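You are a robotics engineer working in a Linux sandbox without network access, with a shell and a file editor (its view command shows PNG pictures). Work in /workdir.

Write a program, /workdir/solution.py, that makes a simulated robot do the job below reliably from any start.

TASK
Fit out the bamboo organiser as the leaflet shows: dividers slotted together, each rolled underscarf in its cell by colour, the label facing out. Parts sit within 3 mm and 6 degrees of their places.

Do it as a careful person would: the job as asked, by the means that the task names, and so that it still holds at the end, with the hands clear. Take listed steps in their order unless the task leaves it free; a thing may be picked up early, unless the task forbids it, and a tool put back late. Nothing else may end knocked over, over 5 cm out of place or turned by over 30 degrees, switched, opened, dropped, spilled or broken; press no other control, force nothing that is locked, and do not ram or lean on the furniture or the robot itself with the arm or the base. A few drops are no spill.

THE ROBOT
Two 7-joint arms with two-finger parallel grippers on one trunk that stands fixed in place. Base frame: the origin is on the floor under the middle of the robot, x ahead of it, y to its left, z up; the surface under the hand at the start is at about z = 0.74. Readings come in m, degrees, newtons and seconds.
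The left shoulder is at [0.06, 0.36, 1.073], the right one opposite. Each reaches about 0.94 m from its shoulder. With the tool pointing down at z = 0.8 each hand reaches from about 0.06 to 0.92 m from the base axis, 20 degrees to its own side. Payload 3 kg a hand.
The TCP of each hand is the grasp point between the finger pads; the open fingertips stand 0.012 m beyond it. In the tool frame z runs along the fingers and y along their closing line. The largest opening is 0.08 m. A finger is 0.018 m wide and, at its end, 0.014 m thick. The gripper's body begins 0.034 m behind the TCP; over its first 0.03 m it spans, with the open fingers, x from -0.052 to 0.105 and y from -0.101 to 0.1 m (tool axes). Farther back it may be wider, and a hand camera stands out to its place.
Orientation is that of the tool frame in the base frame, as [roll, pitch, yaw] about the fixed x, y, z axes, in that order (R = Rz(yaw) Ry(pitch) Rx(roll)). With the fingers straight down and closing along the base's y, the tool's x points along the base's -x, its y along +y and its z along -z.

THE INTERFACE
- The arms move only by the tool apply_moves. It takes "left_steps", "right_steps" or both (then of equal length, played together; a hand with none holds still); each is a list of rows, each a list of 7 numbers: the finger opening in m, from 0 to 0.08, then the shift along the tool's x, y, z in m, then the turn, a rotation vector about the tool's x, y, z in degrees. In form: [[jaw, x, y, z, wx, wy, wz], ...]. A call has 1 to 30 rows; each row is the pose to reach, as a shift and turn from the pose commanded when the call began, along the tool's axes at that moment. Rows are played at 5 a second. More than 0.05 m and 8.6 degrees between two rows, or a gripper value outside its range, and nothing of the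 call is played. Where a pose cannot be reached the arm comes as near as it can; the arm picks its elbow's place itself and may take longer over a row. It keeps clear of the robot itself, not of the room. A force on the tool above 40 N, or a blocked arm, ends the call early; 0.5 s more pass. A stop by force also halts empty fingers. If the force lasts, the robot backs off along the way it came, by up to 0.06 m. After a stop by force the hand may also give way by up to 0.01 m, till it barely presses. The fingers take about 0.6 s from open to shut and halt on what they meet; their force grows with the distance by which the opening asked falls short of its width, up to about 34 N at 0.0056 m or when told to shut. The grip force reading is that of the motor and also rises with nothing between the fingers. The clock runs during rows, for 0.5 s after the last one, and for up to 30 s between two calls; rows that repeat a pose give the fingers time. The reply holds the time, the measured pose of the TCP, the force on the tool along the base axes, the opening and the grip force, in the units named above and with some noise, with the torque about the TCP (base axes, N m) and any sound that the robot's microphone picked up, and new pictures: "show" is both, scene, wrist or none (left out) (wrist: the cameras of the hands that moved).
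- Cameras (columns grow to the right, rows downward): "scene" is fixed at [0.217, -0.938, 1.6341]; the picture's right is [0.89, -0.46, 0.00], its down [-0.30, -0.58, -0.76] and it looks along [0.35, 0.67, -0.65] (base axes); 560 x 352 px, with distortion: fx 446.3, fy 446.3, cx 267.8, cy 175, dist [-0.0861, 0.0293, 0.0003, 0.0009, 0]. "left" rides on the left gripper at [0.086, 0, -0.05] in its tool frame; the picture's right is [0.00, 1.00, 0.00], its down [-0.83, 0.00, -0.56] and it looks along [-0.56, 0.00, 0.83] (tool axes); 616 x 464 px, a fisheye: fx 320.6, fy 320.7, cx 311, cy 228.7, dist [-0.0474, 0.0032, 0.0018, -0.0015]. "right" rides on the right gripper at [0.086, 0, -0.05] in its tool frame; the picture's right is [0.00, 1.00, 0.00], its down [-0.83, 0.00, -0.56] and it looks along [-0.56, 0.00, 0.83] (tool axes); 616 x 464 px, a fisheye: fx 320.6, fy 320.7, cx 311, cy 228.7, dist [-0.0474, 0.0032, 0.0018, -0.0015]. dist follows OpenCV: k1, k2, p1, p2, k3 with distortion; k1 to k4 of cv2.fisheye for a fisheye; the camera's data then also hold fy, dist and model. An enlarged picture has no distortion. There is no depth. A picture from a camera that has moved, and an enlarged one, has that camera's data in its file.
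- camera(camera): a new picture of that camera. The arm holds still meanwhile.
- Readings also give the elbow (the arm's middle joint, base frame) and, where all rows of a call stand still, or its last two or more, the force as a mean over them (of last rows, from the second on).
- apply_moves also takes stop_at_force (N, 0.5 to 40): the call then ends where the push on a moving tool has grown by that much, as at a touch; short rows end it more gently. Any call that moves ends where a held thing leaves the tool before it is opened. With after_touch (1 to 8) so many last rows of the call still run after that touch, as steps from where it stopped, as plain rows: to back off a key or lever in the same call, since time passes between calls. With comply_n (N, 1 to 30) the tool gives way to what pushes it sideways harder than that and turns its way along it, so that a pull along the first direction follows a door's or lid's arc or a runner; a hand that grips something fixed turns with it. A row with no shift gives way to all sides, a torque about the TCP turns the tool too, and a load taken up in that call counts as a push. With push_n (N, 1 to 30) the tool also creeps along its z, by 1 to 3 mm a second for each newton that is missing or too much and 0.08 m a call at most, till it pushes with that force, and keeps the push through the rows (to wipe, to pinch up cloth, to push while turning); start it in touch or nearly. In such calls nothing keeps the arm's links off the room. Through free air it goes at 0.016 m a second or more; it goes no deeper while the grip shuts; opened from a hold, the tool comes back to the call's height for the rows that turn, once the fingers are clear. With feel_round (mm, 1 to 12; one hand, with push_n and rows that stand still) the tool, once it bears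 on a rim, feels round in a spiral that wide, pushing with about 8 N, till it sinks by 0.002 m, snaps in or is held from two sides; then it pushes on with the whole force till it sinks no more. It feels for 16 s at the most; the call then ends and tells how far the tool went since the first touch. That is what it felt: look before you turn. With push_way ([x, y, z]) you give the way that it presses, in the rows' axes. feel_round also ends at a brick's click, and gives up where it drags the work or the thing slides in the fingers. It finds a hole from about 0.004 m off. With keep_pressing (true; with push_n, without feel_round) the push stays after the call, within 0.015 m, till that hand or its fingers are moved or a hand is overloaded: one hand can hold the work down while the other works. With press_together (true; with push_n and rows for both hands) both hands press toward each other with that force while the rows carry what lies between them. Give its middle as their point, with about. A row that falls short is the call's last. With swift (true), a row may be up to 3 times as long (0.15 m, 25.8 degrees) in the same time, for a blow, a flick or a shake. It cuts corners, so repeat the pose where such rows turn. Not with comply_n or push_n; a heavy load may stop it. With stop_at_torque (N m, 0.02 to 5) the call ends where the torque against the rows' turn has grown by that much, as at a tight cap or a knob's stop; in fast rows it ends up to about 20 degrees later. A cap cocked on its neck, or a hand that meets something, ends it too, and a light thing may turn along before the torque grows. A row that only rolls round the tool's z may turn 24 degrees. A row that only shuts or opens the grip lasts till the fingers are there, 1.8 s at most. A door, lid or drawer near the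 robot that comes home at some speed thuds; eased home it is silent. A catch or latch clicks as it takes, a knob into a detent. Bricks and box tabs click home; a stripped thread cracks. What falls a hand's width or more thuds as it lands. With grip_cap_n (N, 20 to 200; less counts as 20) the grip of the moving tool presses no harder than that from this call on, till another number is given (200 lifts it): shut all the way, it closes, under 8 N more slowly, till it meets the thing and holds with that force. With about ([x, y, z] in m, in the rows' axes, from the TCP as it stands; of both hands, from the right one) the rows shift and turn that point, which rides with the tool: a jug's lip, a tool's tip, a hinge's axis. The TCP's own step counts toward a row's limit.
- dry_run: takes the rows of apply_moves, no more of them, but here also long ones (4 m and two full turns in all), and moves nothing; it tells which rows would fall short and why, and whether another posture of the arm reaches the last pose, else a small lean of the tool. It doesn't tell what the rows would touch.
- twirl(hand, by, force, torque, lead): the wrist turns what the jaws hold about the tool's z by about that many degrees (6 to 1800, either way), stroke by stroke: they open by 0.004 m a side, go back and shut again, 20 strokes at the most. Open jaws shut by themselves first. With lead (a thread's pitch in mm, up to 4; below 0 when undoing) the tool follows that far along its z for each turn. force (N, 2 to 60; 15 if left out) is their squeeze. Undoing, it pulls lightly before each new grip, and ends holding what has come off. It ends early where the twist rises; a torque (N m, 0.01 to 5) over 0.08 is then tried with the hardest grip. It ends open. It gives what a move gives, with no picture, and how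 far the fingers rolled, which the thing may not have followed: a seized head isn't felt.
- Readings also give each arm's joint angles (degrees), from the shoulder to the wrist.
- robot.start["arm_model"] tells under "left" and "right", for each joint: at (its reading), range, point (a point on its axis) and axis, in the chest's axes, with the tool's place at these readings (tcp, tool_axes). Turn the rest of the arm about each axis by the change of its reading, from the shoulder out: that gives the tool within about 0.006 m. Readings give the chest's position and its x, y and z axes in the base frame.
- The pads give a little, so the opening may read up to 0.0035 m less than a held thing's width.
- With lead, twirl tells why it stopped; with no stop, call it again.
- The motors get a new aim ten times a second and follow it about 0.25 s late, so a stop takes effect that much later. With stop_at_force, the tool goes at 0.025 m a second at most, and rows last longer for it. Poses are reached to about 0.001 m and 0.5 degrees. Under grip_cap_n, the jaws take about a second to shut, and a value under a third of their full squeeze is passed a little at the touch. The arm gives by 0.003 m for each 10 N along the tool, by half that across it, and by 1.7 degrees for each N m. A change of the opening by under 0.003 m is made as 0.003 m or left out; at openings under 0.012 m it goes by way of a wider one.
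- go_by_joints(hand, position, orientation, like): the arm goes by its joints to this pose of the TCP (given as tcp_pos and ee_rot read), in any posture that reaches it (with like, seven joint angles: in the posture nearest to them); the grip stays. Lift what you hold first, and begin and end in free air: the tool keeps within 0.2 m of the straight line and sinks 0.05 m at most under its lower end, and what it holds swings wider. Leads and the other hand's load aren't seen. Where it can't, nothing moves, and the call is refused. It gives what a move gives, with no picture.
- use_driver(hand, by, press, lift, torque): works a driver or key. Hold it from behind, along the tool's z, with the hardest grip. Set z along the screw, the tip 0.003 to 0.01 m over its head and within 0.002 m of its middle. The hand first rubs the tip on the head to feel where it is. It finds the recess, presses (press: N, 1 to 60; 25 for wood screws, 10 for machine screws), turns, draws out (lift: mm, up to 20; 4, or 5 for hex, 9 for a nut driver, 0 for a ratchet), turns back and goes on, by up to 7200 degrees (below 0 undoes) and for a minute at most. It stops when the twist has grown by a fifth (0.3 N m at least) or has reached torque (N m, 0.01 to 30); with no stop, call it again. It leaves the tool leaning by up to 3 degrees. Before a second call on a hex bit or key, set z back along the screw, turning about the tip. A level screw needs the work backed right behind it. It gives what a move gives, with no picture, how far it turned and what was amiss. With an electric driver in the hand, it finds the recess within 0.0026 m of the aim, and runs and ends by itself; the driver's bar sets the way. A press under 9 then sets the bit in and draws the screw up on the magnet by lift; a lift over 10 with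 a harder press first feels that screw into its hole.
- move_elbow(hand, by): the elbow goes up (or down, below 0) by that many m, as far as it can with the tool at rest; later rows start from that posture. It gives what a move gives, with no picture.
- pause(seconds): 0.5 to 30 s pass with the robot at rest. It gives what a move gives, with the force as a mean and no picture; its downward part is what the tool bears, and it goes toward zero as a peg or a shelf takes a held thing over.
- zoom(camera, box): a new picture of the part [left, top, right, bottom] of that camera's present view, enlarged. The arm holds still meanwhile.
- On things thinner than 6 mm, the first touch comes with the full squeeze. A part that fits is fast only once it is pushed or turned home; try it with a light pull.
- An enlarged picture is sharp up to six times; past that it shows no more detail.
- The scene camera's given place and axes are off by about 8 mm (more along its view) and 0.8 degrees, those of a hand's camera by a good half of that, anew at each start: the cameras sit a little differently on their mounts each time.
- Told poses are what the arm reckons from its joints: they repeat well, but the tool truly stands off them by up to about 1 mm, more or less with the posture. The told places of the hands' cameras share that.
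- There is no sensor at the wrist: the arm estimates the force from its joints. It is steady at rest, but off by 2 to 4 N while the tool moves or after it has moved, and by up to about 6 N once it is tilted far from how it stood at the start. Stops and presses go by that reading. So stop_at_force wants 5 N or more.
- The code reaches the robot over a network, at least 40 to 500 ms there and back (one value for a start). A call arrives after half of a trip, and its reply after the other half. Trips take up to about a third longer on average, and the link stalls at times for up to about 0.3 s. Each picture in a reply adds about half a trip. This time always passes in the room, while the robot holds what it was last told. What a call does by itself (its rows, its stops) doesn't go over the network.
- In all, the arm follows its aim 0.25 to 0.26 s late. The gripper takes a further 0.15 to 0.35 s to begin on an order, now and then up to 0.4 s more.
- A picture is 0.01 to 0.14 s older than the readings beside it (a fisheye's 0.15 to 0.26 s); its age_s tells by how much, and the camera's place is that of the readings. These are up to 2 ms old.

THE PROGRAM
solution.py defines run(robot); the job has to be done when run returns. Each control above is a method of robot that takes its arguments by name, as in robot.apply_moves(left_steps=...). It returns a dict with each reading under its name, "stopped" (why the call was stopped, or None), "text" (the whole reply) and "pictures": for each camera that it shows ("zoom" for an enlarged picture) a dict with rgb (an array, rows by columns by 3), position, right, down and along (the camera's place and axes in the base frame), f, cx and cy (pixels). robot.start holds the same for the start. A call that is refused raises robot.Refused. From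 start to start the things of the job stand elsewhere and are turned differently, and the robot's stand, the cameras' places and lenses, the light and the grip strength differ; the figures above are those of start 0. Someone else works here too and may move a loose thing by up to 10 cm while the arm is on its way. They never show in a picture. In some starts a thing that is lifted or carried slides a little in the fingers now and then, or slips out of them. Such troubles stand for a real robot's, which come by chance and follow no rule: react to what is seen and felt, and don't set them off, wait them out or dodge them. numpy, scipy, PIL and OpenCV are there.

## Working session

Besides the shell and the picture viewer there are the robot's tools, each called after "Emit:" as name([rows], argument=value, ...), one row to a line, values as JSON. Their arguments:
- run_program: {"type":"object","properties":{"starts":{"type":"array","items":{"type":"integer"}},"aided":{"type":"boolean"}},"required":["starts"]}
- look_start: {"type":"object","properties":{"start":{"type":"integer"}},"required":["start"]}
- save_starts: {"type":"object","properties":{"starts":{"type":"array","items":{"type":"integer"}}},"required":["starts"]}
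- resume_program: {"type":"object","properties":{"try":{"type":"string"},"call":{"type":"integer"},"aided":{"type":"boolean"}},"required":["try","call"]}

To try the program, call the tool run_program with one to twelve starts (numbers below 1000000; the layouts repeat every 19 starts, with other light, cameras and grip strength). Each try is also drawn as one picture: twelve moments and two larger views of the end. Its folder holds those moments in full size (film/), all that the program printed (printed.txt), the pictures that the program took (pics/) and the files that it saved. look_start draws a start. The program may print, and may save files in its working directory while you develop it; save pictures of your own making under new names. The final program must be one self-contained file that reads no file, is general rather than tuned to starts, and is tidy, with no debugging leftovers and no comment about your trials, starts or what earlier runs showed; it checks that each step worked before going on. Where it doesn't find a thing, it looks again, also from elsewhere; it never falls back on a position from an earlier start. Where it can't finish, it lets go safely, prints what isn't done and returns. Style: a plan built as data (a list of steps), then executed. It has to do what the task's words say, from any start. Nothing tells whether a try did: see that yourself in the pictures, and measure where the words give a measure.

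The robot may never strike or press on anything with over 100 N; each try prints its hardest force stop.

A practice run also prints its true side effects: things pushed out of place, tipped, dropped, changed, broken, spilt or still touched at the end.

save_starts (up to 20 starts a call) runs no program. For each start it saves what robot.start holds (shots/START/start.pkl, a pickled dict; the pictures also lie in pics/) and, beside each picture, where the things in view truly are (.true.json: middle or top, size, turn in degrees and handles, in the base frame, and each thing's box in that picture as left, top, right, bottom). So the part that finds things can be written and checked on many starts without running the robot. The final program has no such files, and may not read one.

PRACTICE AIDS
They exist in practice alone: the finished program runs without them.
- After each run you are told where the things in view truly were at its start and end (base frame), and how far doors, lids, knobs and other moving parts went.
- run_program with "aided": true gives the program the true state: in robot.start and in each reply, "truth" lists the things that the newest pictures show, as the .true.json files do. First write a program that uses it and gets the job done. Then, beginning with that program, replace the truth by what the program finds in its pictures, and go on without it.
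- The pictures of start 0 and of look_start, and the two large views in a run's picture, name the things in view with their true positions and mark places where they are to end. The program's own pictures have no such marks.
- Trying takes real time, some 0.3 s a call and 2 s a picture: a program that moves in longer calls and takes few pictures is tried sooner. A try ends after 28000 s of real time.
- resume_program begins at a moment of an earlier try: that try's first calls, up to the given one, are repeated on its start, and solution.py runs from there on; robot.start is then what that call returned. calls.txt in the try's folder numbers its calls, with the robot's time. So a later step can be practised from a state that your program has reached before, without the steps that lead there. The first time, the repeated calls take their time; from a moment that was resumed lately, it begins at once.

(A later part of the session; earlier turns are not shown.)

Emit:
run_program(starts=[57,59,60,62,63,64,66,67,71,72], aided=true)

```text
start 57: the program ran to its end; ended at 517 s after 241 calls; force stops 0; side effects: none; picture: runs/016_start57/film.png
truly, at the start (base frame, m): bamboo organiser middle [0.65, 0.07, 0.765], turned 163.0 degrees; long divider middle [0.574, 0.407, 0.765], turned -3.0 degrees; short divider middle [0.57, 0.331, 0.765], turned -3.0 degrees; long divider middle [0.572, 0.369, 0.765], turned -3.0 degrees; short divider middle [0.568, 0.294, 0.765], turned -3.0 degrees; label card middle [0.566, 0.256, 0.768], turned -3.0 degrees; rolled underscarf middle [0.617, -0.222, 0.774], turned 69.0 degrees; rolled underscarf middle [0.884, -0.285, 0.774], turned -144.0 degrees; rolled underscarf middle [0.457, -0.083, 0.774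], turned -155.0 degrees; rolled underscarf middle [0.754, -0.134, 0.774], turned -22.0 degrees; rolled underscarf middle [0.39, -0.292, 0.774], turned 158.0 degrees; rolled underscarf middle [0.663, -0.109, 0.774], turned -28.0 degrees; rolled underscarf middle [0.427, -0.163, 0.774], turned -180.0 degrees; rolled underscarf middle [0.577, -0.298, 0.774], turned 164.0 degrees; rolled underscarf middle [0.574, -0.147, 0.774], turned 79.0 degrees; divider rack middle [0.57, 0.331, 0.748], turned -93.0 degrees
truly, at the end (base frame, m): bamboo organiser middle [0.651, 0.066, 0.765], turned 163.0 degrees; long divider middle [0.658, 0.09, 0.768], turned -17.0 degrees; short divider middle [0.681, 0.055, 0.768], turned -107.0 degrees; long divider middle [0.642, 0.038, 0.768], turned -17.0 degrees; short divider middle [0.62, 0.074, 0.768], turned -107.0 degrees; label card middle [0.676, 0.15, 0.775], turned 163.0 degrees; rolled underscarf middle [0.628, -0.22, 0.774], turned 70.0 degrees; rolled underscarf middle [0.822, -0.323, 0.774], turned -163.0 degrees; rolled underscarf middle [0.476, -0.092, 0.774], turned -159.0 degrees; rolled underscarf middle [0.754, -0.133, 0.774], turned -22.0 degrees; rolled underscarf middle [0.389, -0.293, 0.774], turned 166.0 degrees; rolled underscarf middle [0.589, 0.081, 0.782], turned -56.0 degrees; rolled underscarf middle [0.694, -0.008, 0.782], turned -177.0 degrees; rolled underscarf middle [0.634, 0.011, 0.782], turned 177.0 degrees; rolled underscarf middle [0.567, -0.159, 0.774], turned 84.0 degrees; short arm middle [0.524, -0.415, 0.754], turned 0.0 degrees
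#132 fit the black roll: the black roll is no longer between the fingers
#140 fit the black roll: looked
#146 fit the pink roll: the pink roll is no longer between the fingers
#154 fit the pink roll: looked
#159 fit the red roll: the red roll is no longer between the fingers
#169 fit the red roll: looked
#187 fit the white roll: the white roll is no longer between the fingers
#195 fit the white roll: looked
#197 fit the tan roll: the tan roll is not where it was
#205 fit the tan roll: looked
#212 fit the brown roll: the brown roll is no longer between the fingers
#220 fit the brown roll: looked
#241 cpu 27 real 309

start 59: the program ran to its end; ended at 249 s after 110 calls; force stops 0; side effects: none; picture: runs/016_start59/film.png
truly, at the start (base frame, m): bamboo organiser middle [0.71, 0.11, 0.765], turned -41.0 degrees; long divider middle [0.724, 0.464, 0.765], turned -8.0 degrees; short divider middle [0.713, 0.388, 0.765], turned -8.0 degrees; long divider middle [0.719, 0.426, 0.765], turned -8.0 degrees; short divider middle [0.708, 0.351, 0.765], turned -8.0 degrees; label card middle [0.703, 0.313, 0.768], turned -8.0 degrees; rolled underscarf middle [0.709, -0.186, 0.774], turned 77.0 degrees; rolled underscarf middle [0.846, -0.275, 0.774], turned 139.0 degrees; rolled underscarf middle [0.509, 0.012, 0.774], turned -163.0 degrees; rolled underscarf middle [0.79, -0.085, 0.774], turned -116.0 degrees; rolled underscarf middle [0.594, -0.228, 0.774], turned 140.0 degrees; rolled underscarf middle [0.662, -0.111, 0.774], turned 64.0 degrees; rolled underscarf middle [0.468, -0.086, 0.774], turned 60.0 degrees; rolled underscarf middle [0.683, -0.284, 0.774], turned -69.0 degrees; rolled underscarf middle [0.81, -0.179, 0.774],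 turned 82.0 degrees; medium arm middle [0.634, -0.585, 0.754], turned 0.0 degrees
truly, at the end (base frame, m): bamboo organiser middle [0.711, 0.109, 0.765], turned -42.0 degrees; long divider middle [0.723, 0.271, 0.742], turned -11.0 degrees; short divider middle [0.702, 0.142, 0.786], turned 16.0 degrees; long divider middle [0.73, 0.132, 0.768], turned -42.0 degrees; short divider middle [0.745, 0.089, 0.781], turned 48.0 degrees; label card middle [0.649, 0.114, 0.763], turned -12.0 degrees; rolled underscarf middle [0.709, -0.186, 0.774], turned 77.0 degrees; rolled underscarf middle [0.846, -0.275, 0.774], turned 139.0 degrees; rolled underscarf middle [0.509, 0.012, 0.774], turned -163.0 degrees; rolled underscarf middle [0.79, -0.085, 0.774], turned -116.0 degrees; rolled underscarf middle [0.594, -0.228, 0.774], turned 140.0 degrees; rolled underscarf middle [0.662, -0.111, 0.774], turned 64.0 degrees; rolled underscarf middle [0.468, -0.086, 0.774], turned 60.0 degrees; rolled underscarf middle [0.683, -0.284, 0.774], turned -69.0 degrees; rolled underscarf middle [0.81, -0.179, 0.774], turned 82.0 degrees
#56 fit the first long divider: the first long divider is no longer between the fingers
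#64 fit the first long divider: looked
#71 fit the second short divider: the second short divider is no longer between the fingers
#79 fit the second short divider: looked
#86 fit the first short divider: the first short divider is no longer between the fingers
#94 fit the first short divider: looked
#101 fit the label: the label is no longer between the fingers
#109 fit the label: looked
#110 cpu 11 real 164

start 60: the program ran to its end; ended at 214 s after 104 calls; force stops 0; side effects: none; picture: runs/016_start60/film.png
truly, at the start (base frame, m): bamboo organiser middle [0.665, 0.054, 0.765], turned -14.0 degrees; long divider middle [0.681, 0.4, 0.765], turned 20.0 degrees; short divider middle [0.708, 0.329, 0.765], turned 20.0 degrees; long divider middle [0.694, 0.365, 0.765], turned 20.0 degrees; short divider middle [0.721, 0.293, 0.765], turned 20.0 degrees; label card middle [0.734, 0.258, 0.768], turned 20.0 degrees; rolled underscarf middle [0.684, -0.252, 0.774], turned 77.0 degrees; rolled underscarf middle [0.764, -0.357, 0.774], turned 82.0 degrees; rolled underscarf middle [0.565, -0.164, 0.774], turned 165.0 degrees; rolled underscarf middle [0.8, -0.136, 0.774], turned -132.0 degrees; rolled underscarf middle [0.569, -0.347, 0.774], turned 73.0 degrees; rolled underscarf middle [0.656, -0.127, 0.774], turned 2.0 degrees; rolled underscarf middle [0.569, -0.241, 0.774], turned -19.0 degrees; rolled underscarf middle [0.659, -0.348, 0.774], turned 1.0 degrees; rolled underscarf middle [0.796, -0.231, 0.774], turned 110.0 degrees; short arm middle [0.624, -0.415, 0.754], turned 0.0 degrees
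truly, at the end (base frame, m): bamboo organiser middle [0.666, 0.054, 0.765], turned -14.0 degrees; long divider middle [0.66, 0.029, 0.768], turned -14.0 degrees; short divider middle [0.677, 0.2, 0.76], turned -39.0 degrees; long divider middle [0.673, 0.083, 0.768], turned -14.0 degrees; short divider middle [0.728, 0.276, 0.759], turned 20.0 degrees; label card middle [0.735, 0.254, 0.767], turned 20.0 degrees; rolled underscarf middle [0.684, -0.252, 0.774], turned 77.0 degrees; rolled underscarf middle [0.764, -0.357, 0.774], turned 82.0 degrees; rolled underscarf middle [0.565, -0.164, 0.774], turned 165.0 degrees; rolled underscarf middle [0.8, -0.136, 0.774], turned -132.0 degrees; rolled underscarf middle [0.569, -0.347, 0.774], turned 73.0 degrees; rolled underscarf middle [0.656, -0.127, 0.774], turned 2.0 degrees; rolled underscarf middle [0.569, -0.241, 0.774], turned -19.0 degrees; rolled underscarf middle [0.659, -0.348, 0.774], turned 1.0 degrees; rolled underscarf middle [0.796, -0.231, 0.774], turned 110.0 degrees
#73 fit the second short divider: the second short divider is no longer between the fingers
#81 fit the second short divider: looked
#88 fit the first short divider: the first short divider is no longer between the fingers
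#96 fit the first short divider: looked
#101 fit the label: the fingers met something on their way to the label
#103 fit the label: the label is not where it was
#104 cpu 12 real 149

start 62: the program ran to its end; ended at 218 s after 101 calls; force stops 0; side effects: none; picture: runs/016_start62/film.png
truly, at the start (base frame, m): bamboo organiser middle [0.714, 0.072, 0.765], turned -24.0 degrees; long divider middle [0.725, 0.385, 0.765], turned -12.0 degrees; short divider middle [0.709, 0.311, 0.765], turned -12.0 degrees; long divider middle [0.717, 0.348, 0.765], turned -12.0 degrees; short divider middle [0.701, 0.274, 0.765], turned -12.0 degrees; label card middle [0.693, 0.237, 0.768], turned -12.0 degrees; rolled underscarf middle [0.587, -0.245, 0.774], turned 91.0 degrees; rolled underscarf middle [0.844, -0.279, 0.774], turned 155.0 degrees; rolled underscarf middle [0.412, -0.015, 0.774], turned 32.0 degrees; rolled underscarf middle [0.798, -0.103, 0.774], turned -111.0 degrees; rolled underscarf middle [0.568, -0.342, 0.774], turned -134.0 degrees; rolled underscarf middle [0.655, -0.138, 0.774], turned -50.0 degrees; rolled underscarf middle [0.508, -0.16, 0.774], turned -33.0 degrees; rolled underscarf middle [0.715, -0.29, 0.774], turned 27.0 degrees; rolled underscarf middle [0.753, -0.183, 0.774], turned 141.0 degrees; divider rack middle [0.709, 0.311, 0.748], turned -102.0 degrees
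truly, at the end (base frame, m): bamboo organiser middle [0.714, 0.071, 0.765], turned -25.0 degrees; long divider middle [0.723, 0.324, 0.777], turned -15.0 degrees; short divider middle [0.709, 0.311, 0.765], turned -12.0 degrees; long divider middle [0.727, 0.098, 0.768], turned -25.0 degrees; short divider middle [0.701, 0.274, 0.765], turned -12.0 degrees; label card middle [0.661, 0.044, 0.749], turned -23.0 degrees; rolled underscarf middle [0.587, -0.245, 0.774], turned 91.0 degrees; rolled underscarf middle [0.844, -0.279, 0.774], turned 155.0 degrees; rolled underscarf middle [0.412, -0.015, 0.774], turned 32.0 degrees; rolled underscarf middle [0.798, -0.103, 0.774], turned -111.0 degrees; rolled underscarf middle [0.568, -0.342, 0.774], turned -134.0 degrees; rolled underscarf middle [0.655, -0.138, 0.774], turned -50.0 degrees; rolled underscarf middle [0.508, -0.16, 0.774], turned -33.0 degrees; rolled underscarf middle [0.715, -0.29, 0.774], turned 27.0 degrees; rolled underscarf middle [0.753, -0.183, 0.774], turned 141.0 degrees
#55 fit the first long divider: the first long divider is no longer between the fingers
#63 fit the first long divider: looked
#69 fit the second short divider: the second short divider is no longer between the fingers
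#77 fit the second short divider: looked
#80 fit the first short divider: the fingers met something on their way to the first short divider
#83 fit the first short divider: the fingers met something on their way to the first short divider
#90 fit the label: the label is no longer between the fingers
#98 fit the label: looked
#101 cpu 11 real 151

start 63: the program ran to its end; ended at 602 s after 250 calls; force stops 0; side effects: none; picture: runs/016_start63/film.png
truly, at the start (base frame, m): bamboo organiser middle [0.709, 0.055, 0.765], turned 150.0 degrees; long divider middle [0.698, 0.411, 0.765], turned 8.0 degrees; short divider middle [0.708, 0.336, 0.765], turned 8.0 degrees; long divider middle [0.703, 0.374, 0.765], turned 8.0 degrees; short divider middle [0.714, 0.298, 0.765], turned 8.0 degrees; label card middle [0.719, 0.261, 0.768], turned 8.0 degrees; rolled underscarf middle [0.682, -0.215, 0.774], turned 91.0 degrees; rolled underscarf middle [0.829, -0.301, 0.774], turned -105.0 degrees; rolled underscarf middle [0.502, -0.12, 0.774], turned -92.0 degrees; rolled underscarf middle [0.776, -0.123, 0.774], turned 24.0 degrees; rolled underscarf middle [0.492, -0.225, 0.774], turned -97.0 degrees; rolled underscarf middle [0.63, -0.123, 0.774], turned -74.0 degrees; rolled underscarf middle [0.582, -0.211, 0.774], turned 20.0 degrees; rolled underscarf middle [0.605, -0.296, 0.774], turned -119.0 degrees; rolled underscarf middle [0.808, -0.197, 0.774], turned -1.0 degrees; divider rack middle [0.708, 0.336, 0.748], turned -82.0 degrees
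truly, at the end (base frame, m): bamboo organiser middle [0.71, 0.053, 0.765], turned 151.0 degrees; long divider middle [0.723, 0.075, 0.768], turned -29.0 degrees; short divider middle [0.737, 0.035, 0.768], turned -119.0 degrees; long divider middle [0.696, 0.027, 0.768], turned -29.0 degrees; short divider middle [0.682, 0.067, 0.768], turned -119.0 degrees; label card middle [0.752, 0.217, 0.741], turned 25.0 degrees; rolled underscarf middle [0.694, -0.171, 0.774], turned 69.0 degrees; rolled underscarf middle [0.831, -0.293, 0.774], turned -101.0 degrees; rolled underscarf middle [0.59, -0.025, 0.774], turned -44.0 degrees; rolled underscarf middle [0.824, -0.112, 0.763], turned 63.0 degrees; rolled underscarf middle [0.594, -0.07, 0.774], turned -107.0 degrees; rolled underscarf middle [0.654, 0.083, 0.782], turned -23.0 degrees; rolled underscarf middle [0.588, -0.21, 0.774], turned 19.0 degrees; rolled underscarf middle [0.639, -0.172, 0.774], turned -78.0 degrees; rolled underscarf middle [0.811, -0.194, 0.774], turned -2.0 degrees
#106 fit the green roll: the green roll is no longer between the fingers
#114 fit the green roll: looked
#121 fit the blue roll: the blue roll is no longer between the fingers
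#129 fit the blue roll: looked
#135 fit the black roll: the black roll is no longer between the fingers
#143 fit the black roll: looked
#150 fit the pink roll: the pink roll is no longer between the fingers
#158 fit the pink roll: looked
#165 fit the red roll: the red roll is no longer between the fingers
#173 fit the red roll: looked
#195 fit the white roll: the white roll is no longer between the fingers
#204 fit the white roll: looked
#210 fit the tan roll: the tan roll is no longer between the fingers
#218 fit the tan roll: looked
#226 fit the brown roll: the brown roll is no longer between the fingers
#234 fit the brown roll: looked
#241 fit the label: the label is no longer between the fingers
#249 fit the label: looked
#250 cpu 26 real 332

start 64: the program ran to its end; ended at 493 s after 237 calls; force stops 0; side effects: none; picture: runs/016_start64/film.png
truly, at the start (base frame, m): bamboo organiser middle [0.613, 0.15, 0.765], turned 81.0 degrees; long divider middle [0.503, 0.502, 0.765], turned -8.0 degrees; short divider middle [0.492, 0.426, 0.765], turned -8.0 degrees; long divider middle [0.498, 0.464, 0.765], turned -8.0 degrees; short divider middle [0.487, 0.389, 0.765], turned -8.0 degrees; label card middle [0.482, 0.351, 0.768], turned -8.0 degrees; rolled underscarf middle [0.584, -0.163, 0.774], turned 72.0 degrees; rolled underscarf middle [0.722, -0.26, 0.774], turned 3.0 degrees; rolled underscarf middle [0.44, -0.004, 0.774], turned -169.0 degrees; rolled underscarf middle [0.786, -0.036, 0.774], turned -118.0 degrees; rolled underscarf middle [0.505, -0.22, 0.774], turned -113.0 degrees; rolled underscarf middle [0.631, -0.069, 0.774], turned 176.0 degrees; rolled underscarf middle [0.462, -0.127, 0.774], turned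 -90.0 degrees; rolled underscarf middle [0.604, -0.276, 0.774], turned 176.0 degrees; rolled underscarf middle [0.769, -0.149, 0.774], turned -136.0 degrees; short arm middle [0.524, -0.315, 0.754], turned 0.0 degrees
truly, at the end (base frame, m): bamboo organiser middle [0.616, 0.149, 0.765], turned 81.0 degrees; long divider middle [0.639, 0.145, 0.768], turned -99.0 degrees; short divider middle [0.607, 0.118, 0.768], turned -10.0 degrees; long divider middle [0.585, 0.154, 0.768], turned -100.0 degrees; short divider middle [0.617, 0.181, 0.768], turned -9.0 degrees; label card middle [0.482, 0.351, 0.768], turned -8.0 degrees; rolled underscarf middle [0.585, -0.163, 0.774], turned 73.0 degrees; rolled underscarf middle [0.667, 0.139, 0.782], turned 34.0 degrees; rolled underscarf middle [0.678, 0.204, 0.782], turned 152.0 degrees; rolled underscarf middle [0.601, 0.087, 0.782], turned -117.0 degrees; rolled underscarf middle [0.57, 0.002, 0.774], turned -79.0 degrees; rolled underscarf middle [0.623, 0.213, 0.782], turned -144.0 degrees; rolled underscarf middle [0.548, 0.096, 0.782], turned -120.0 degrees; rolled underscarf middle [0.632, -0.204, 0.763], turned -132.0 degrees; rolled underscarf middle [0.772, -0.146, 0.774], turned -135.0 degrees; short arm middle [0.524, -0.359, 0.754], turned 0.0 degrees
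#108 fit the green roll: the green roll is no longer between the fingers
#116 fit the green roll: looked
#124 fit the blue roll: the blue roll is no longer between the fingers
#132 fit the blue roll: looked
#138 fit the black roll: the black roll is no longer between the fingers
#146 fit the black roll: looked
#165 fit the red roll: the red roll is no longer between the fingers
#173 fit the red roll: looked
#189 fit the white roll: the white roll is not where it was
#197 fit the white roll: looked
#228 fit the label: the label is no longer between the fingers
#236 fit the label: looked
#237 cpu 25 real 298

start 66: the program ran to its end; ended at 230 s after 108 calls; force stops 0; side effects: none; picture: runs/016_start66/film.png
truly, at the start (base frame, m): bamboo organiser middle [0.632, 0.032, 0.765], turned -101.0 degrees; long divider middle [0.646, 0.328, 0.765], turned -26.0 degrees; short divider middle [0.613, 0.26, 0.765], turned -26.0 degrees; long divider middle [0.63, 0.294, 0.765], turned -26.0 degrees; short divider middle [0.597, 0.226, 0.765], turned -26.0 degrees; label card middle [0.58, 0.191, 0.768], turned -26.0 degrees; rolled underscarf middle [0.716, -0.231, 0.774], turned -10.0 degrees; rolled underscarf middle [0.905, -0.236, 0.774], turned 125.0 degrees; rolled underscarf middle [0.579, -0.141, 0.774], turned -167.0 degrees; rolled underscarf middle [0.751, -0.147, 0.774], turned -56.0 degrees; rolled underscarf middle [0.553, -0.349, 0.774], turned -26.0 degrees; rolled underscarf middle [0.654, -0.152, 0.774], turned -26.0 degrees; rolled underscarf middle [0.464, -0.109, 0.774], turned -147.0 degrees; rolled underscarf middle [0.591, -0.237, 0.774], turned -95.0 degrees; rolled underscarf middle [0.816, -0.233, 0.774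], turned 47.0 degrees; divider rack middle [0.613, 0.26, 0.748], turned -116.0 degrees
truly, at the end (base frame, m): bamboo organiser middle [0.632, 0.032, 0.765], turned -101.0 degrees; long divider middle [0.635, 0.336, 0.765], turned -26.0 degrees; short divider middle [0.641, 0.063, 0.785], turned -11.0 degrees; long divider middle [0.589, 0.296, 0.757], turned -25.0 degrees; short divider middle [0.602, 0.206, 0.759], turned -26.0 degrees; label card middle [0.488, 0.127, 0.741], turned -142.0 degrees; rolled underscarf middle [0.716, -0.231, 0.774], turned -10.0 degrees; rolled underscarf middle [0.905, -0.236, 0.774], turned 125.0 degrees; rolled underscarf middle [0.579, -0.141, 0.774], turned -167.0 degrees; rolled underscarf middle [0.751, -0.147, 0.774], turned -56.0 degrees; rolled underscarf middle [0.553, -0.349, 0.774], turned -26.0 degrees; rolled underscarf middle [0.654, -0.152, 0.774], turned -26.0 degrees; rolled underscarf middle [0.464, -0.109, 0.774], turned -147.0 degrees; rolled underscarf middle [0.591, -0.237, 0.774], turned -95.0 degrees; rolled underscarf middle [0.816, -0.233, 0.774], turned 47.0 degrees
#36 fit the second long divider: the second long divider is no longer between the fingers
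#44 fit the second long divider: looked
#50 fit the first long divider: the first long divider is no longer between the fingers
#58 fit the first long divider: looked
#65 fit the second short divider: the second short divider is no longer between the fingers
#73 fit the second short divider: looked
#82 fit the first short divider: the first short divider is no longer between the fingers
#90 fit the first short divider: looked
#97 fit the label: the label is no longer between the fingers
#105 fit the label: looked
#108 cpu 12 real 157

start 67: the program ran to its end; ended at 542 s after 220 calls; force stops 0; side effects: none; picture: runs/016_start67/film.png
truly, at the start (base frame, m): bamboo organiser middle [0.736, 0.074, 0.765], turned -19.0 degrees; long divider middle [0.725, 0.406, 0.765], turned 26.0 degrees; short divider middle [0.758, 0.337, 0.765], turned 26.0 degrees; long divider middle [0.742, 0.372, 0.765], turned 26.0 degrees; short divider middle [0.775, 0.303, 0.765], turned 26.0 degrees; label card middle [0.792, 0.269, 0.768], turned 26.0 degrees; rolled underscarf middle [0.698, -0.212, 0.774], turned 60.0 degrees; rolled underscarf middle [0.885, -0.321, 0.774], turned -91.0 degrees; rolled underscarf middle [0.563, -0.079, 0.774], turned -180.0 degrees; rolled underscarf middle [0.834, -0.124, 0.774], turned -3.0 degrees; rolled underscarf middle [0.497, -0.226, 0.774], turned 135.0 degrees; rolled underscarf middle [0.673, -0.137, 0.774], turned 169.0 degrees; rolled underscarf middle [0.604, -0.182, 0.774], turned 102.0 degrees; rolled underscarf middle [0.762, -0.299, 0.774], turned 91.0 degrees; rolled underscarf middle [0.778, -0.21, 0.774], turned 14.0 degrees; divider rack middle [0.758, 0.337, 0.748], turned -64.0 degrees
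truly, at the end (base frame, m): bamboo organiser middle [0.736, 0.071, 0.765], turned -20.0 degrees; long divider middle [0.728, 0.048, 0.768], turned -20.0 degrees; short divider middle [0.707, 0.085, 0.768], turned -110.0 degrees; long divider middle [0.746, 0.1, 0.768], turned -20.0 degrees; short divider middle [0.767, 0.063, 0.768], turned -110.0 degrees; label card middle [0.792, 0.269, 0.768], turned 26.0 degrees; rolled underscarf middle [0.682, -0.092, 0.774], turned 78.0 degrees; rolled underscarf middle [0.718, 0.022, 0.782], turned -61.0 degrees; rolled underscarf middle [0.779, 0.001, 0.782], turned -159.0 degrees; rolled underscarf middle [0.829, -0.111, 0.774], turned -1.0 degrees; rolled underscarf middle [0.736, 0.074, 0.782], turned 176.0 degrees; rolled underscarf middle [0.731, -0.058, 0.774], turned -171.0 degrees; rolled underscarf middle [0.694, 0.146, 0.782], turned 92.0 degrees; rolled underscarf middle [0.767, -0.301, 0.774], turned 91.0 degrees; rolled underscarf middle [0.829, -0.224, 0.774], turned 1.0 degrees
#118 fit the blue roll: the blue roll is no longer between the fingers
#126 fit the blue roll: looked
#128 fit the black roll: the black roll is not where it was
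#136 fit the black roll: looked
#142 fit the pink roll: the pink roll is no longer between the fingers
#150 fit the pink roll: looked
#170 fit the purple roll: the purple roll is no longer between the fingers
#178 fit the purple roll: looked
#186 fit the white roll: the white roll is no longer between the fingers
#194 fit the white roll: looked
#219 fit the label: neither hand can bring the label to its place
#219 fit the label: neither hand can bring the label to its place
#220 cpu 24 real 306

start 71: the program ran to its end; ended at 641 s after 277 calls; force stops 0; side effects: none; picture: runs/016_start71/film.png
truly, at the start (base frame, m): bamboo organiser middle [0.658, 0.109, 0.765], turned -99.0 degrees; long divider middle [0.585, 0.433, 0.765], turned 15.0 degrees; short divider middle [0.604, 0.359, 0.765], turned 15.0 degrees; long divider middle [0.595, 0.396, 0.765], turned 15.0 degrees; short divider middle [0.614, 0.322, 0.765], turned 15.0 degrees; label card middle [0.623, 0.286, 0.768], turned 15.0 degrees; rolled underscarf middle [0.538, -0.157, 0.774], turned 105.0 degrees; rolled underscarf middle [0.687, -0.259, 0.774], turned 135.0 degrees; rolled underscarf middle [0.485, -0.065, 0.774], turned 56.0 degrees; rolled underscarf middle [0.733, -0.061, 0.774], turned -133.0 degrees; rolled underscarf middle [0.613, -0.233, 0.774], turned -82.0 degrees; rolled underscarf middle [0.617, -0.097, 0.774], turned -44.0 degrees; rolled underscarf middle [0.476, -0.264, 0.774], turned 27.0 degrees; rolled underscarf middle [0.608, -0.299, 0.774], turned -178.0 degrees; rolled underscarf middle [0.761, -0.135, 0.774], turned 84.0 degrees; medium arm middle [0.694, -0.365, 0.754], turned 0.0 degrees
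truly, at the end (base frame, m): bamboo organiser middle [0.66, 0.104, 0.765], turned -100.0 degrees; long divider middle [0.635, 0.109, 0.768], turned -100.0 degrees; short divider middle [0.668, 0.136, 0.768], turned -10.0 degrees; long divider middle [0.69, 0.1, 0.768], turned -100.0 degrees; short divider middle [0.657, 0.073, 0.768], turned -10.0 degrees; label card middle [0.574, 0.12, 0.775], turned -100.0 degrees; rolled underscarf middle [0.596, 0.053, 0.801], turned 159.0 degrees; rolled underscarf middle [0.609, 0.114, 0.782], turned 159.0 degrees; rolled underscarf middle [0.526, 0.052, 0.763], turned -107.0 degrees; rolled underscarf middle [0.703, 0.026, 0.799], turned -167.0 degrees; rolled underscarf middle [0.663, 0.103, 0.782], turned -62.0 degrees; rolled underscarf middle [0.628, -0.101, 0.774], turned -36.0 degrees; rolled underscarf middle [0.474, -0.229, 0.774], turned 39.0 degrees; rolled underscarf middle [0.717, 0.094, 0.782], turned -179.0 degrees; rolled underscarf middle [0.761, -0.135, 0.774], turned 84.0 degrees; short arm middle [0.524, -0.365, 0.754], turned 0.0 degrees
#115 fit the green roll: the green roll is no longer between the fingers
#123 fit the green roll: looked
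#141 fit the black roll: the black roll is no longer between the fingers
#149 fit the black roll: looked
#158 fit the pink roll: the pink roll is no longer between the fingers
#166 fit the pink roll: looked
#185 fit the purple roll: the purple roll is no longer between the fingers
#193 fit the purple roll: looked
#201 fit the white roll: the white roll is no longer between the fingers
#209 fit the white roll: looked
#249 fit the brown roll: the brown roll does not go in
#254 fit the brown roll: the brown roll is not where it was
#277 cpu 25 real 356

start 72: the program ran to its end; ended at 581 s after 242 calls; force stops 0; side effects: none; picture: runs/016_start72/film.png
truly, at the start (base frame, m): bamboo organiser middle [0.672, 0.076, 0.765], turned 172.0 degrees; long divider middle [0.593, 0.395, 0.765], turned 38.0 degrees; short divider middle [0.639, 0.334, 0.765], turned 38.0 degrees; long divider middle [0.616, 0.364, 0.765], turned 38.0 degrees; short divider middle [0.662, 0.304, 0.765], turned 38.0 degrees; label card middle [0.685, 0.274, 0.768], turned 38.0 degrees; rolled underscarf middle [0.626, -0.229, 0.774], turned 114.0 degrees; rolled underscarf middle [0.788, -0.306, 0.774], turned 118.0 degrees; rolled underscarf middle [0.52, -0.097, 0.774], turned -5.0 degrees; rolled underscarf middle [0.751, -0.098, 0.774], turned 77.0 degrees; rolled underscarf middle [0.381, -0.163, 0.774], turned 164.0 degrees; rolled underscarf middle [0.622, -0.076, 0.774], turned -55.0 degrees; rolled underscarf middle [0.456, -0.195, 0.774], turned 106.0 degrees; rolled underscarf middle [0.667, -0.318, 0.774], turned -4.0 degrees; rolled underscarf middle [0.811, -0.231, 0.774], turned 78.0 degrees; divider rack middle [0.639, 0.334, 0.748], turned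 -52.0 degrees
truly, at the end (base frame, m): bamboo organiser middle [0.674, 0.073, 0.765], turned 172.0 degrees; long divider middle [0.678, 0.097, 0.768], turned -8.0 degrees; short divider middle [0.706, 0.066, 0.768], turned -98.0 degrees; long divider middle [0.67, 0.043, 0.768], turned -8.0 degrees; short divider middle [0.643, 0.075, 0.768], turned -98.0 degrees; label card middle [0.699, 0.25, 0.752], turned 38.0 degrees; rolled underscarf middle [0.745, 0.116, 0.782], turned -35.0 degrees; rolled underscarf middle [0.677, -0.076, 0.763], turned 79.0 degrees; rolled underscarf middle [0.527, -0.106, 0.774], turned -16.0 degrees; rolled underscarf middle [0.752, -0.098, 0.774], turned 76.0 degrees; rolled underscarf middle [0.674, 0.071, 0.782], turned 136.0 degrees; rolled underscarf middle [0.61, 0.081, 0.782], turned -72.0 degrees; rolled underscarf middle [0.456, -0.195, 0.774], turned 106.0 degrees; rolled underscarf middle [0.666, 0.016, 0.782], turned 78.0 degrees; rolled underscarf middle [0.603, 0.024, 0.782], turned 69.0 degrees
#106 fit the green roll: the green roll is no longer between the fingers
#115 fit the green roll: looked
#145 fit the pink roll: the pink roll is no longer between the fingers
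#153 fit the pink roll: looked
#174 fit the purple roll: the purple roll is no longer between the fingers
#182 fit the purple roll: looked
#203 fit the tan roll: the tan roll is no longer between the fingers
#211 fit the tan roll: looked
#218 fit the brown roll: the brown roll is no longer between the fingers
#226 fit the brown roll: looked
#233 fit the label: the label is no longer between the fingers
#241 fit the label: looked
#242 cpu 24 real 323
```

```bash
cd /workdir; ls; ls src dev runs; wc -l src/*; cat build.sh; cat src/a_head.py src/b_geom.py src/c_arm.py
```

```text
build.sh
dev
pics
runs
shots
solution.py
src
start0
t_sum.py
dev:
ana1.py
ana2.py
base.py
cal.pkl
collect.py
drop.py
ed.py
exp1.py
exp2.py
exp3.py
exp4.py
exp5.py
exp6.py
exp7.py
g1.py
g2.py
g3.py
hold.py
judge.py
kin.py
lay.py
mont.py
off.py
r1.py
r2.py
replay.py
s2.py
s3.py
s4.py
shots.py
showlog.py
sim.py
states.pkl
t1.py
t10.py
t11.py
t12.py
t13.py
t14.py
t15.py
t16.py
t17.py
t18.py
t19.py
t2.py
t20.py
t21.py
t22.py
t23.py
t24.py
t25.py
t26.py
t27.py
t28.py
t29.py
t3.py
t30.py
t31.py
t32.py
t33.py
t34.py
t35.py
t36.py
t37.py
t4.py
t5.py
t6.py
t7.py
t8.py
t9.py
trace.py
unsure.py
vis0.py
wrap.py
x_cam.npy
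x_tcp.npy

runs:
002_start0
003_start0
004_start0
005_start0
006_start1
006_start11
006_start3
006_start9
007_start20
007_start22
007_start25
007_start28
007_start30
007_start31
007_start32
007_start33
007_start34
007_start37
008_start0
009_start38
009_start42
010_start38
010_start39
010_start40
011_start41
011_start43
011_start44
011_start45
011_start46
011_start47
011_start48
011_start49
011_start50
011_start51
011_start54
011_start56
012_start0
012_start3
013_start0
013_start2
013_start3
013_start4
014_start1
014_start10
014_start11
014_start5
014_start6
014_start7
014_start8
014_start9
015_start1
015_start12
015_start13
015_start14
015_start15
015_start16
015_start17
015_start18
015_start20
015_start22
015_start7
015_start9
016_start57
016_start59
016_start60
016_start62
016_start63
016_start64
016_start66
016_start67
016_start71
016_start72

src:
a_head.py
b_geom.py
c_arm.py
d_vis.py
e_things.py
f_table.py
g_move.py
h_job.py
   21 src/a_head.py
   99 src/b_geom.py
  179 src/c_arm.py
  292 src/d_vis.py
   98 src/e_things.py
  167 src/f_table.py
   97 src/g_move.py
  270 src/h_job.py
 1223 total
#!/bin/bash
cd /workdir
if [ "$1" = final ]; then cat src/[a-z]_*.py > solution.py; else cat src/[a-z]_*.py dev/wrap.py $2 > solution.py; fi
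python -c "import solution" && wc -l solution.py
"""Fit out the bamboo organiser: four dividers, nine rolled underscarves and the label.

Lengths are in mm and angles in degrees. Poses are 4x4 matrices in the base frame. A hand's
frame lies at its TCP with x away from its camera, y along the closing line and z to the wrist.
"""
from dataclasses import dataclass, field
from itertools import product

import cv2
import numpy as np
from numpy.linalg import inv, norm
from scipy.fft import fft2, ifft2
from scipy.ndimage import gaussian_filter1d, maximum_filter
from scipy.optimize import linear_sum_assignment
from scipy.spatial.transform import Rotation


class Setback(Exception):
    """A step did not work out; the text says what was seen or felt."""


# ---------------------------------------------------------------- geometry

UP = np.array([0.0, 0.0, 1.0])


def frame(x=0.0, y=0.0, z=0.0, yaw=0.0, pitch=0.0, roll=0.0):
    """A pose, or a stack of them where arrays are given. Positive pitch lifts the x axis."""
    x, y, z, yaw, pitch, roll = np.broadcast_arrays(x, y, z, yaw, pitch, roll)
    angles = np.stack([yaw, -pitch, roll], -1).reshape(-1, 3)
    pose = np.tile(np.eye(4), x.shape + (1, 1))
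    pose[..., :3, :3] = Rotation.from_euler("ZYX", angles, degrees=True).as_matrix().reshape(x.shape + (3, 3))
    pose[..., :3, 3] = np.stack([x, y, z], -1)
    return pose


def frames(*choices):
    """The stack of poses for all combinations of the choices for x, y, z, yaw, pitch and roll."""
    return frame(*np.array(list(product(*map(np.atleast_1d, choices))), float).T)


def numbers(pose):
    """The inverse of frame."""
    angles = Rotation.from_matrix(pose[..., :3, :3]).as_euler("ZYX", degrees=True) * [1, -1, 1]
    return np.concatenate([pose[..., :3, 3], angles], -1)


def transform(pose, points):
    return np.asarray(points, float) @ np.swapaxes(pose[..., :3, :3], -1, -2) + (
        pose[:3, 3] if pose.ndim == 2 else pose[:, None, :3, 3])


def unit(vectors):
    return vectors / np.maximum(norm(vectors, axis=-1, keepdims=True), 1e-12)


def wrap(angle, period=360.0):
    return (angle + period / 2) % period - period / 2


def angle_between(a, b):
    return np.degrees(np.arccos(np.clip((unit(a) * unit(b)).sum(-1), -1, 1)))


def face_normals(directions):
    i, j = np.triu_indices(directions.shape[-2], 1)
    return unit(np.cross(directions[..., i, :], directions[..., j, :]) + [0, 0, 1e-9])


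@dataclass
class Solid:
    """Convex pieces, each spanned from its centre by half-lengths along shared directions."""
    centres: np.ndarray
    halves: np.ndarray
    directions: np.ndarray = field(default_factory=lambda: np.eye(3))

    @staticmethod
    def blocks(*spans):
        spans = np.array(spans, float).reshape(-1, 3, 2)
        return Solid(spans.mean(2), np.ptp(spans, axis=2) / 2)

    @staticmethod
    def cylinder(radius, height):
        turn = np.radians(np.arange(0, 180, 30))
        directions = np.vstack([np.c_[np.cos(turn), np.sin(turn), np.zeros(6)], [0, 0, 1]])
        return Solid(np.zeros((1, 3)), np.array([[radius * np.tan(np.pi / 12)] * 6 + [height / 2]]), directions)

    def at(self, pose):
        return Solid(transform(pose, self.centres), self.halves, self.directions @ pose[:3, :3].T)

    def gaps(self, poses, others, enough=40.0):
        """For this solid carried to each pose, its least gap to the others (by separating axes)."""
        result = np.full(len(poses), enough)
        centres = transform(poses, self.centres)
        directions = self.directions @ np.swapaxes(poses[:, :3, :3], 1, 2)
        radii = norm(self.halves, axis=1) * (1 if len(self.directions) == 3 else 1.6)
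        for other in others:
            spread = other.halves @ abs(other.directions)
            outside = np.maximum(abs(centres[:, :, None] - other.centres) - spread, 0)
            near = (norm(outside, axis=-1) - radii[:, None]).min((1, 2)) < result
            if not near.any():
                continue
            theirs = np.broadcast_to(other.directions, (near.sum(),) + other.directions.shape)
            axes = np.swapaxes(face_normals(np.concatenate([directions[near], theirs], 1)), 1, 2)
            apart = abs((centres[near] @ axes)[:, :, None] - (other.centres @ axes)[:, None])
            apart -= (self.halves @ abs(directions[near] @ axes))[:, :, None]
            apart -= (other.halves @ abs(theirs @ axes))[:, None]
            result[near] = np.minimum(result[near], apart.max(-1).min((1, 2)))
        return result

    def hides(self, points, eye, grown=0.0):
        """Which of the points this solid hides from the eye."""
        axes = face_normals(self.directions).T
        half = self.halves @ abs(self.directions @ axes) + grown
        start = (points[:, None] - self.centres) @ axes
        way = ((eye - points) @ axes)[:, None] + 1e-9
        ends = (-half - start) / way, (half - start) / way
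        return (np.minimum(*ends).max(-1).clip(0) < np.maximum(*ends).min(-1).clip(None, 1)).any(1)


# ---------------------------------------------------------------- the arms

TOOL_TO_HAND = np.diag([-1.0, 1.0, -1.0])
CAMERA_IN_HAND = np.array([-86.0, 0.0, 50.0])
FINGERTIP = 12.0


def hand_solid(jaw, with_camera=True):
    fingers = [(-wide, wide, side * jaw / 2, side * (jaw / 2 + thick), low, high) for side in (-1, 1)
               for wide, thick, low, high in ((9, 14, -12, 6), (10, 20, 6, 15), (11, 27, 15, 34))]
    rest = [(25, 52, -20, 20, 36, 75), (-105, -25, -18, 18, 36, 92), (-30, 30, -90, 90, 110, 160), (-56, 56, -56, 56, 110, 300)]
    return Solid.blocks(*fingers, (-27, 27, -102, 102, 34, 110), *(rest if with_camera else []))


class Link:
    """The robot's controls, keeping the newest readings."""

    def __init__(self, robot):
        self.robot, self.readings = robot, robot.start

    def call(self, control, **arguments):
        try:
            reply = getattr(self.robot, control)(**arguments)
        except self.robot.Refused as refusal:
            raise Setback(f"{control} was refused: {refusal}") from refusal
        if "left_tcp_pos" in reply:
            self.readings = reply
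        return reply


class Arm:
    def __init__(self, link, side):
        self.link, self.side = link, side
        self.jaw = 80.0
        self.held = None
        self.mount, self.tint = np.zeros(6), np.zeros(3)
        self.elbow_limit = 400.0
        start = link.robot.start
        model, axes = start["arm_model"][side], np.array(start["chest axes"])
        chest = np.array(start["chest position"])
        self.joints_then, self.limits = np.array(model["at"]), np.array(model["range"])
        self.pivots = (np.array(model["point"]) @ axes + chest) * 1000
        self.axes = unit(np.array(model["axis"]) @ axes)
        self.tcp_then = (np.array(model["tcp"]) @ axes + chest) * 1000
        self.hand_then = (np.array(model["tool_axes"]) @ axes).T @ TOOL_TO_HAND
        self.sense = np.sign(self.axes[0, 2])
        self.rest = frame(440, self.pivots[0, 1], 1180)

    def reading(self, name):
        return np.array(self.link.readings[f"{self.side}_{name}"])

    @property
    def pose(self):
        pose = frame(*self.reading("tcp_pos") * 1000)
        pose[:3, :3] = Rotation.from_euler("xyz", self.reading("ee_rot"), degrees=True).as_matrix() @ TOOL_TO_HAND
        return pose

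    @property
    def width(self):
        return float(self.reading("width")) * 1000

    def bearing(self, points):
        return np.degrees(np.arctan2(points[..., 1] - self.pivots[0, 1], points[..., 0] - self.pivots[0, 0]))

    def numbers(self, poses):
        """As numbers(), with the yaw that lies within the travel of the last joint."""
        values = numbers(poses)
        middle = self.bearing(values) - self.sense * self.limits[6].mean()
        values[..., 3] = middle + wrap(values[..., 3] - middle)
        return values

    def forward(self, joints):
        turn, shift = np.tile(np.eye(3), (len(joints), 1, 1)), np.zeros((len(joints), 3))
        pivots, axes = [], []
        for pivot, axis, angle in zip(self.pivots, self.axes, np.radians(joints - self.joints_then).T):
            pivots.append(turn @ pivot + shift)
            axes.append(turn @ axis)
            turn = turn @ Rotation.from_rotvec(angle[:, None] * axis).as_matrix()
            shift = pivots[-1] - turn @ pivot
        return turn @ self.tcp_then + shift, turn @ self.hand_then, np.stack(pivots, 1), np.stack(axes, 1)

    def solve(self, poses, joints, free, rounds):
        """Joints for the poses by least motion of the free ones, and the room that they have left."""
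        joints = joints.copy()
        for _ in range(rounds):
            tcp, hand, pivots, axes = self.forward(joints)
            twist = Rotation.from_matrix(poses[:, :3, :3] @ np.swapaxes(hand, 1, 2)).as_rotvec()
            error = np.c_[poses[:, :3, 3] - tcp, 300 * twist]
            slopes = np.concatenate([np.cross(axes, tcp[:, None] - pivots), 300 * axes], 2)[:, free]
            step = (slopes @ np.linalg.solve(np.swapaxes(slopes, 1, 2) @ slopes + 30 * np.eye(6), error[..., None]))[..., 0]
            joints[:, free] += np.degrees(step / np.maximum(1, abs(step).max(1, keepdims=True) / 0.35))
        room = np.minimum(joints - self.limits[:, 0], self.limits[:, 1] - joints)
        room[:, 3] = np.minimum(room[:, 3] + 5, joints[:, 3] - 30)
        fine = (norm(error, axis=1) < 3) & (pivots[:, 3, 1] < self.elbow_limit)
        return joints, np.where(fine, room.min(1), -1.0)

    def posture(self, poses):
        """The joints that reach each pose with the elbow up, and their room in degrees."""
        values = self.numbers(poses)
        joints = np.tile([0.0, 25, 0, 115, 0, 40, 0], (len(poses), 1))
        joints[:, 0] = self.sense * self.bearing(values)
        joints[:, 6] = joints[:, 0] - self.sense * values[:, 3]
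        return self.solve(poses, joints, [0, 1, 3, 4, 5, 6], 14)

    def rows_in_hand(self, path):
        """How many poses of the path the arm follows before its drifting elbow has to be set up again."""
        joints = self.reading("joint angles")[None]
        for count, pose in enumerate(path):
            joints, room = self.solve(pose[None], joints, list(range(7)), 4)
            if room[0] < 3 or abs(joints[0, 2]) > 35:
                return count
        return len(path)

    def set_elbow_up(self):
        self.link.call("go_by_joints", hand=self.side, position=self.reading("tcp_pos").tolist(),
                       orientation=self.reading("ee_rot").tolist(), like=self.posture(self.pose[None])[0][0].tolist())

    def path(self, stops, stride, turn):
        """Poses from the present one through the stops, at most a stride and a turn apart."""
        values = self.numbers(np.array([self.pose, *stops]))
        legs = []
        for a, b in zip(values, values[1:]):
            count = max(norm((b - a)[:3]) / stride, abs(b - a)[3:].sum() / turn, 1)
            legs.append(np.linspace(a, b, int(np.ceil(count)) + 1)[1:])
        return frame(*np.vstack(legs).T)

    def play(self, path, guard=None):
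        """One call of rows. True if the guard force ended it."""
        steps = inv(self.pose) @ path
        turns = Rotation.from_matrix(steps[:, :3, :3]).as_rotvec(degrees=True) @ TOOL_TO_HAND
        rows = np.c_[np.full(len(path), self.jaw / 1000), steps[:, :3, 3] @ TOOL_TO_HAND / 1000, turns]
        stopped = self.link.call("apply_moves", **{f"{self.side}_steps": rows.tolist()},
                                 **({"stop_at_force": guard} if guard else {}))["stopped"]
        if stopped and "left the tool" in stopped:
            self.lose_hold()
        self.check_hold()
        if stopped and not (guard and "force" in stopped):
            raise Setback(stopped)
        if not stopped and norm(self.pose[:3, 3] - path[-1, :3, 3]) > 8:
            raise Setback(f"the {self.side} hand fell short of its aim")
        return bool(stopped)

    def check_hold(self):
        if self.held and self.width < self.held.width / 2:
            self.lose_hold()

    def lose_hold(self):
        lost, self.held = self.held, None
        lost.part.pose, lost.part.sure = self.pose @ lost.pose, False
        raise Setback(f"the {lost.part.name} is no longer between the fingers")

    def move(self, *stops, stride=20.0, turn=5.0, guard=None):
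        """Go straight through the stops. True if the guard force ended the move."""
        path = self.path(stops, stride, turn)
        return any(self.play(path[first:first + 30], guard) for first in range(0, len(path), 30))

    def sweep(self, *stops):
        """A long move through free air, which keeps the elbow from swinging out."""
        path = self.path(stops, *((25.0, 6.0) if self.held else (42.0, 7.8)))
        while len(path):
            count = self.rows_in_hand(path[:30])
            if count < len(path[:30]) and abs(self.reading("joint angles")[2]) > 6:
                self.set_elbow_up()
                count = self.rows_in_hand(path[:30])
            if not count:
                raise Setback(f"the {self.side} arm has no room to go on")
            self.play(path[:count])
            path = path[count:]

    def stay(self, jaw=None, **options):
        self.jaw = self.jaw if jaw is None else jaw
        reply = self.link.call("apply_moves", **{f"{self.side}_steps": [[self.jaw / 1000, 0, 0, 0, 0, 0, 0]]}, **options)
        self.check_hold()
        return reply

    def look(self):
        return View(self.stay(show="wrist")["pictures"][self.side], self)
```

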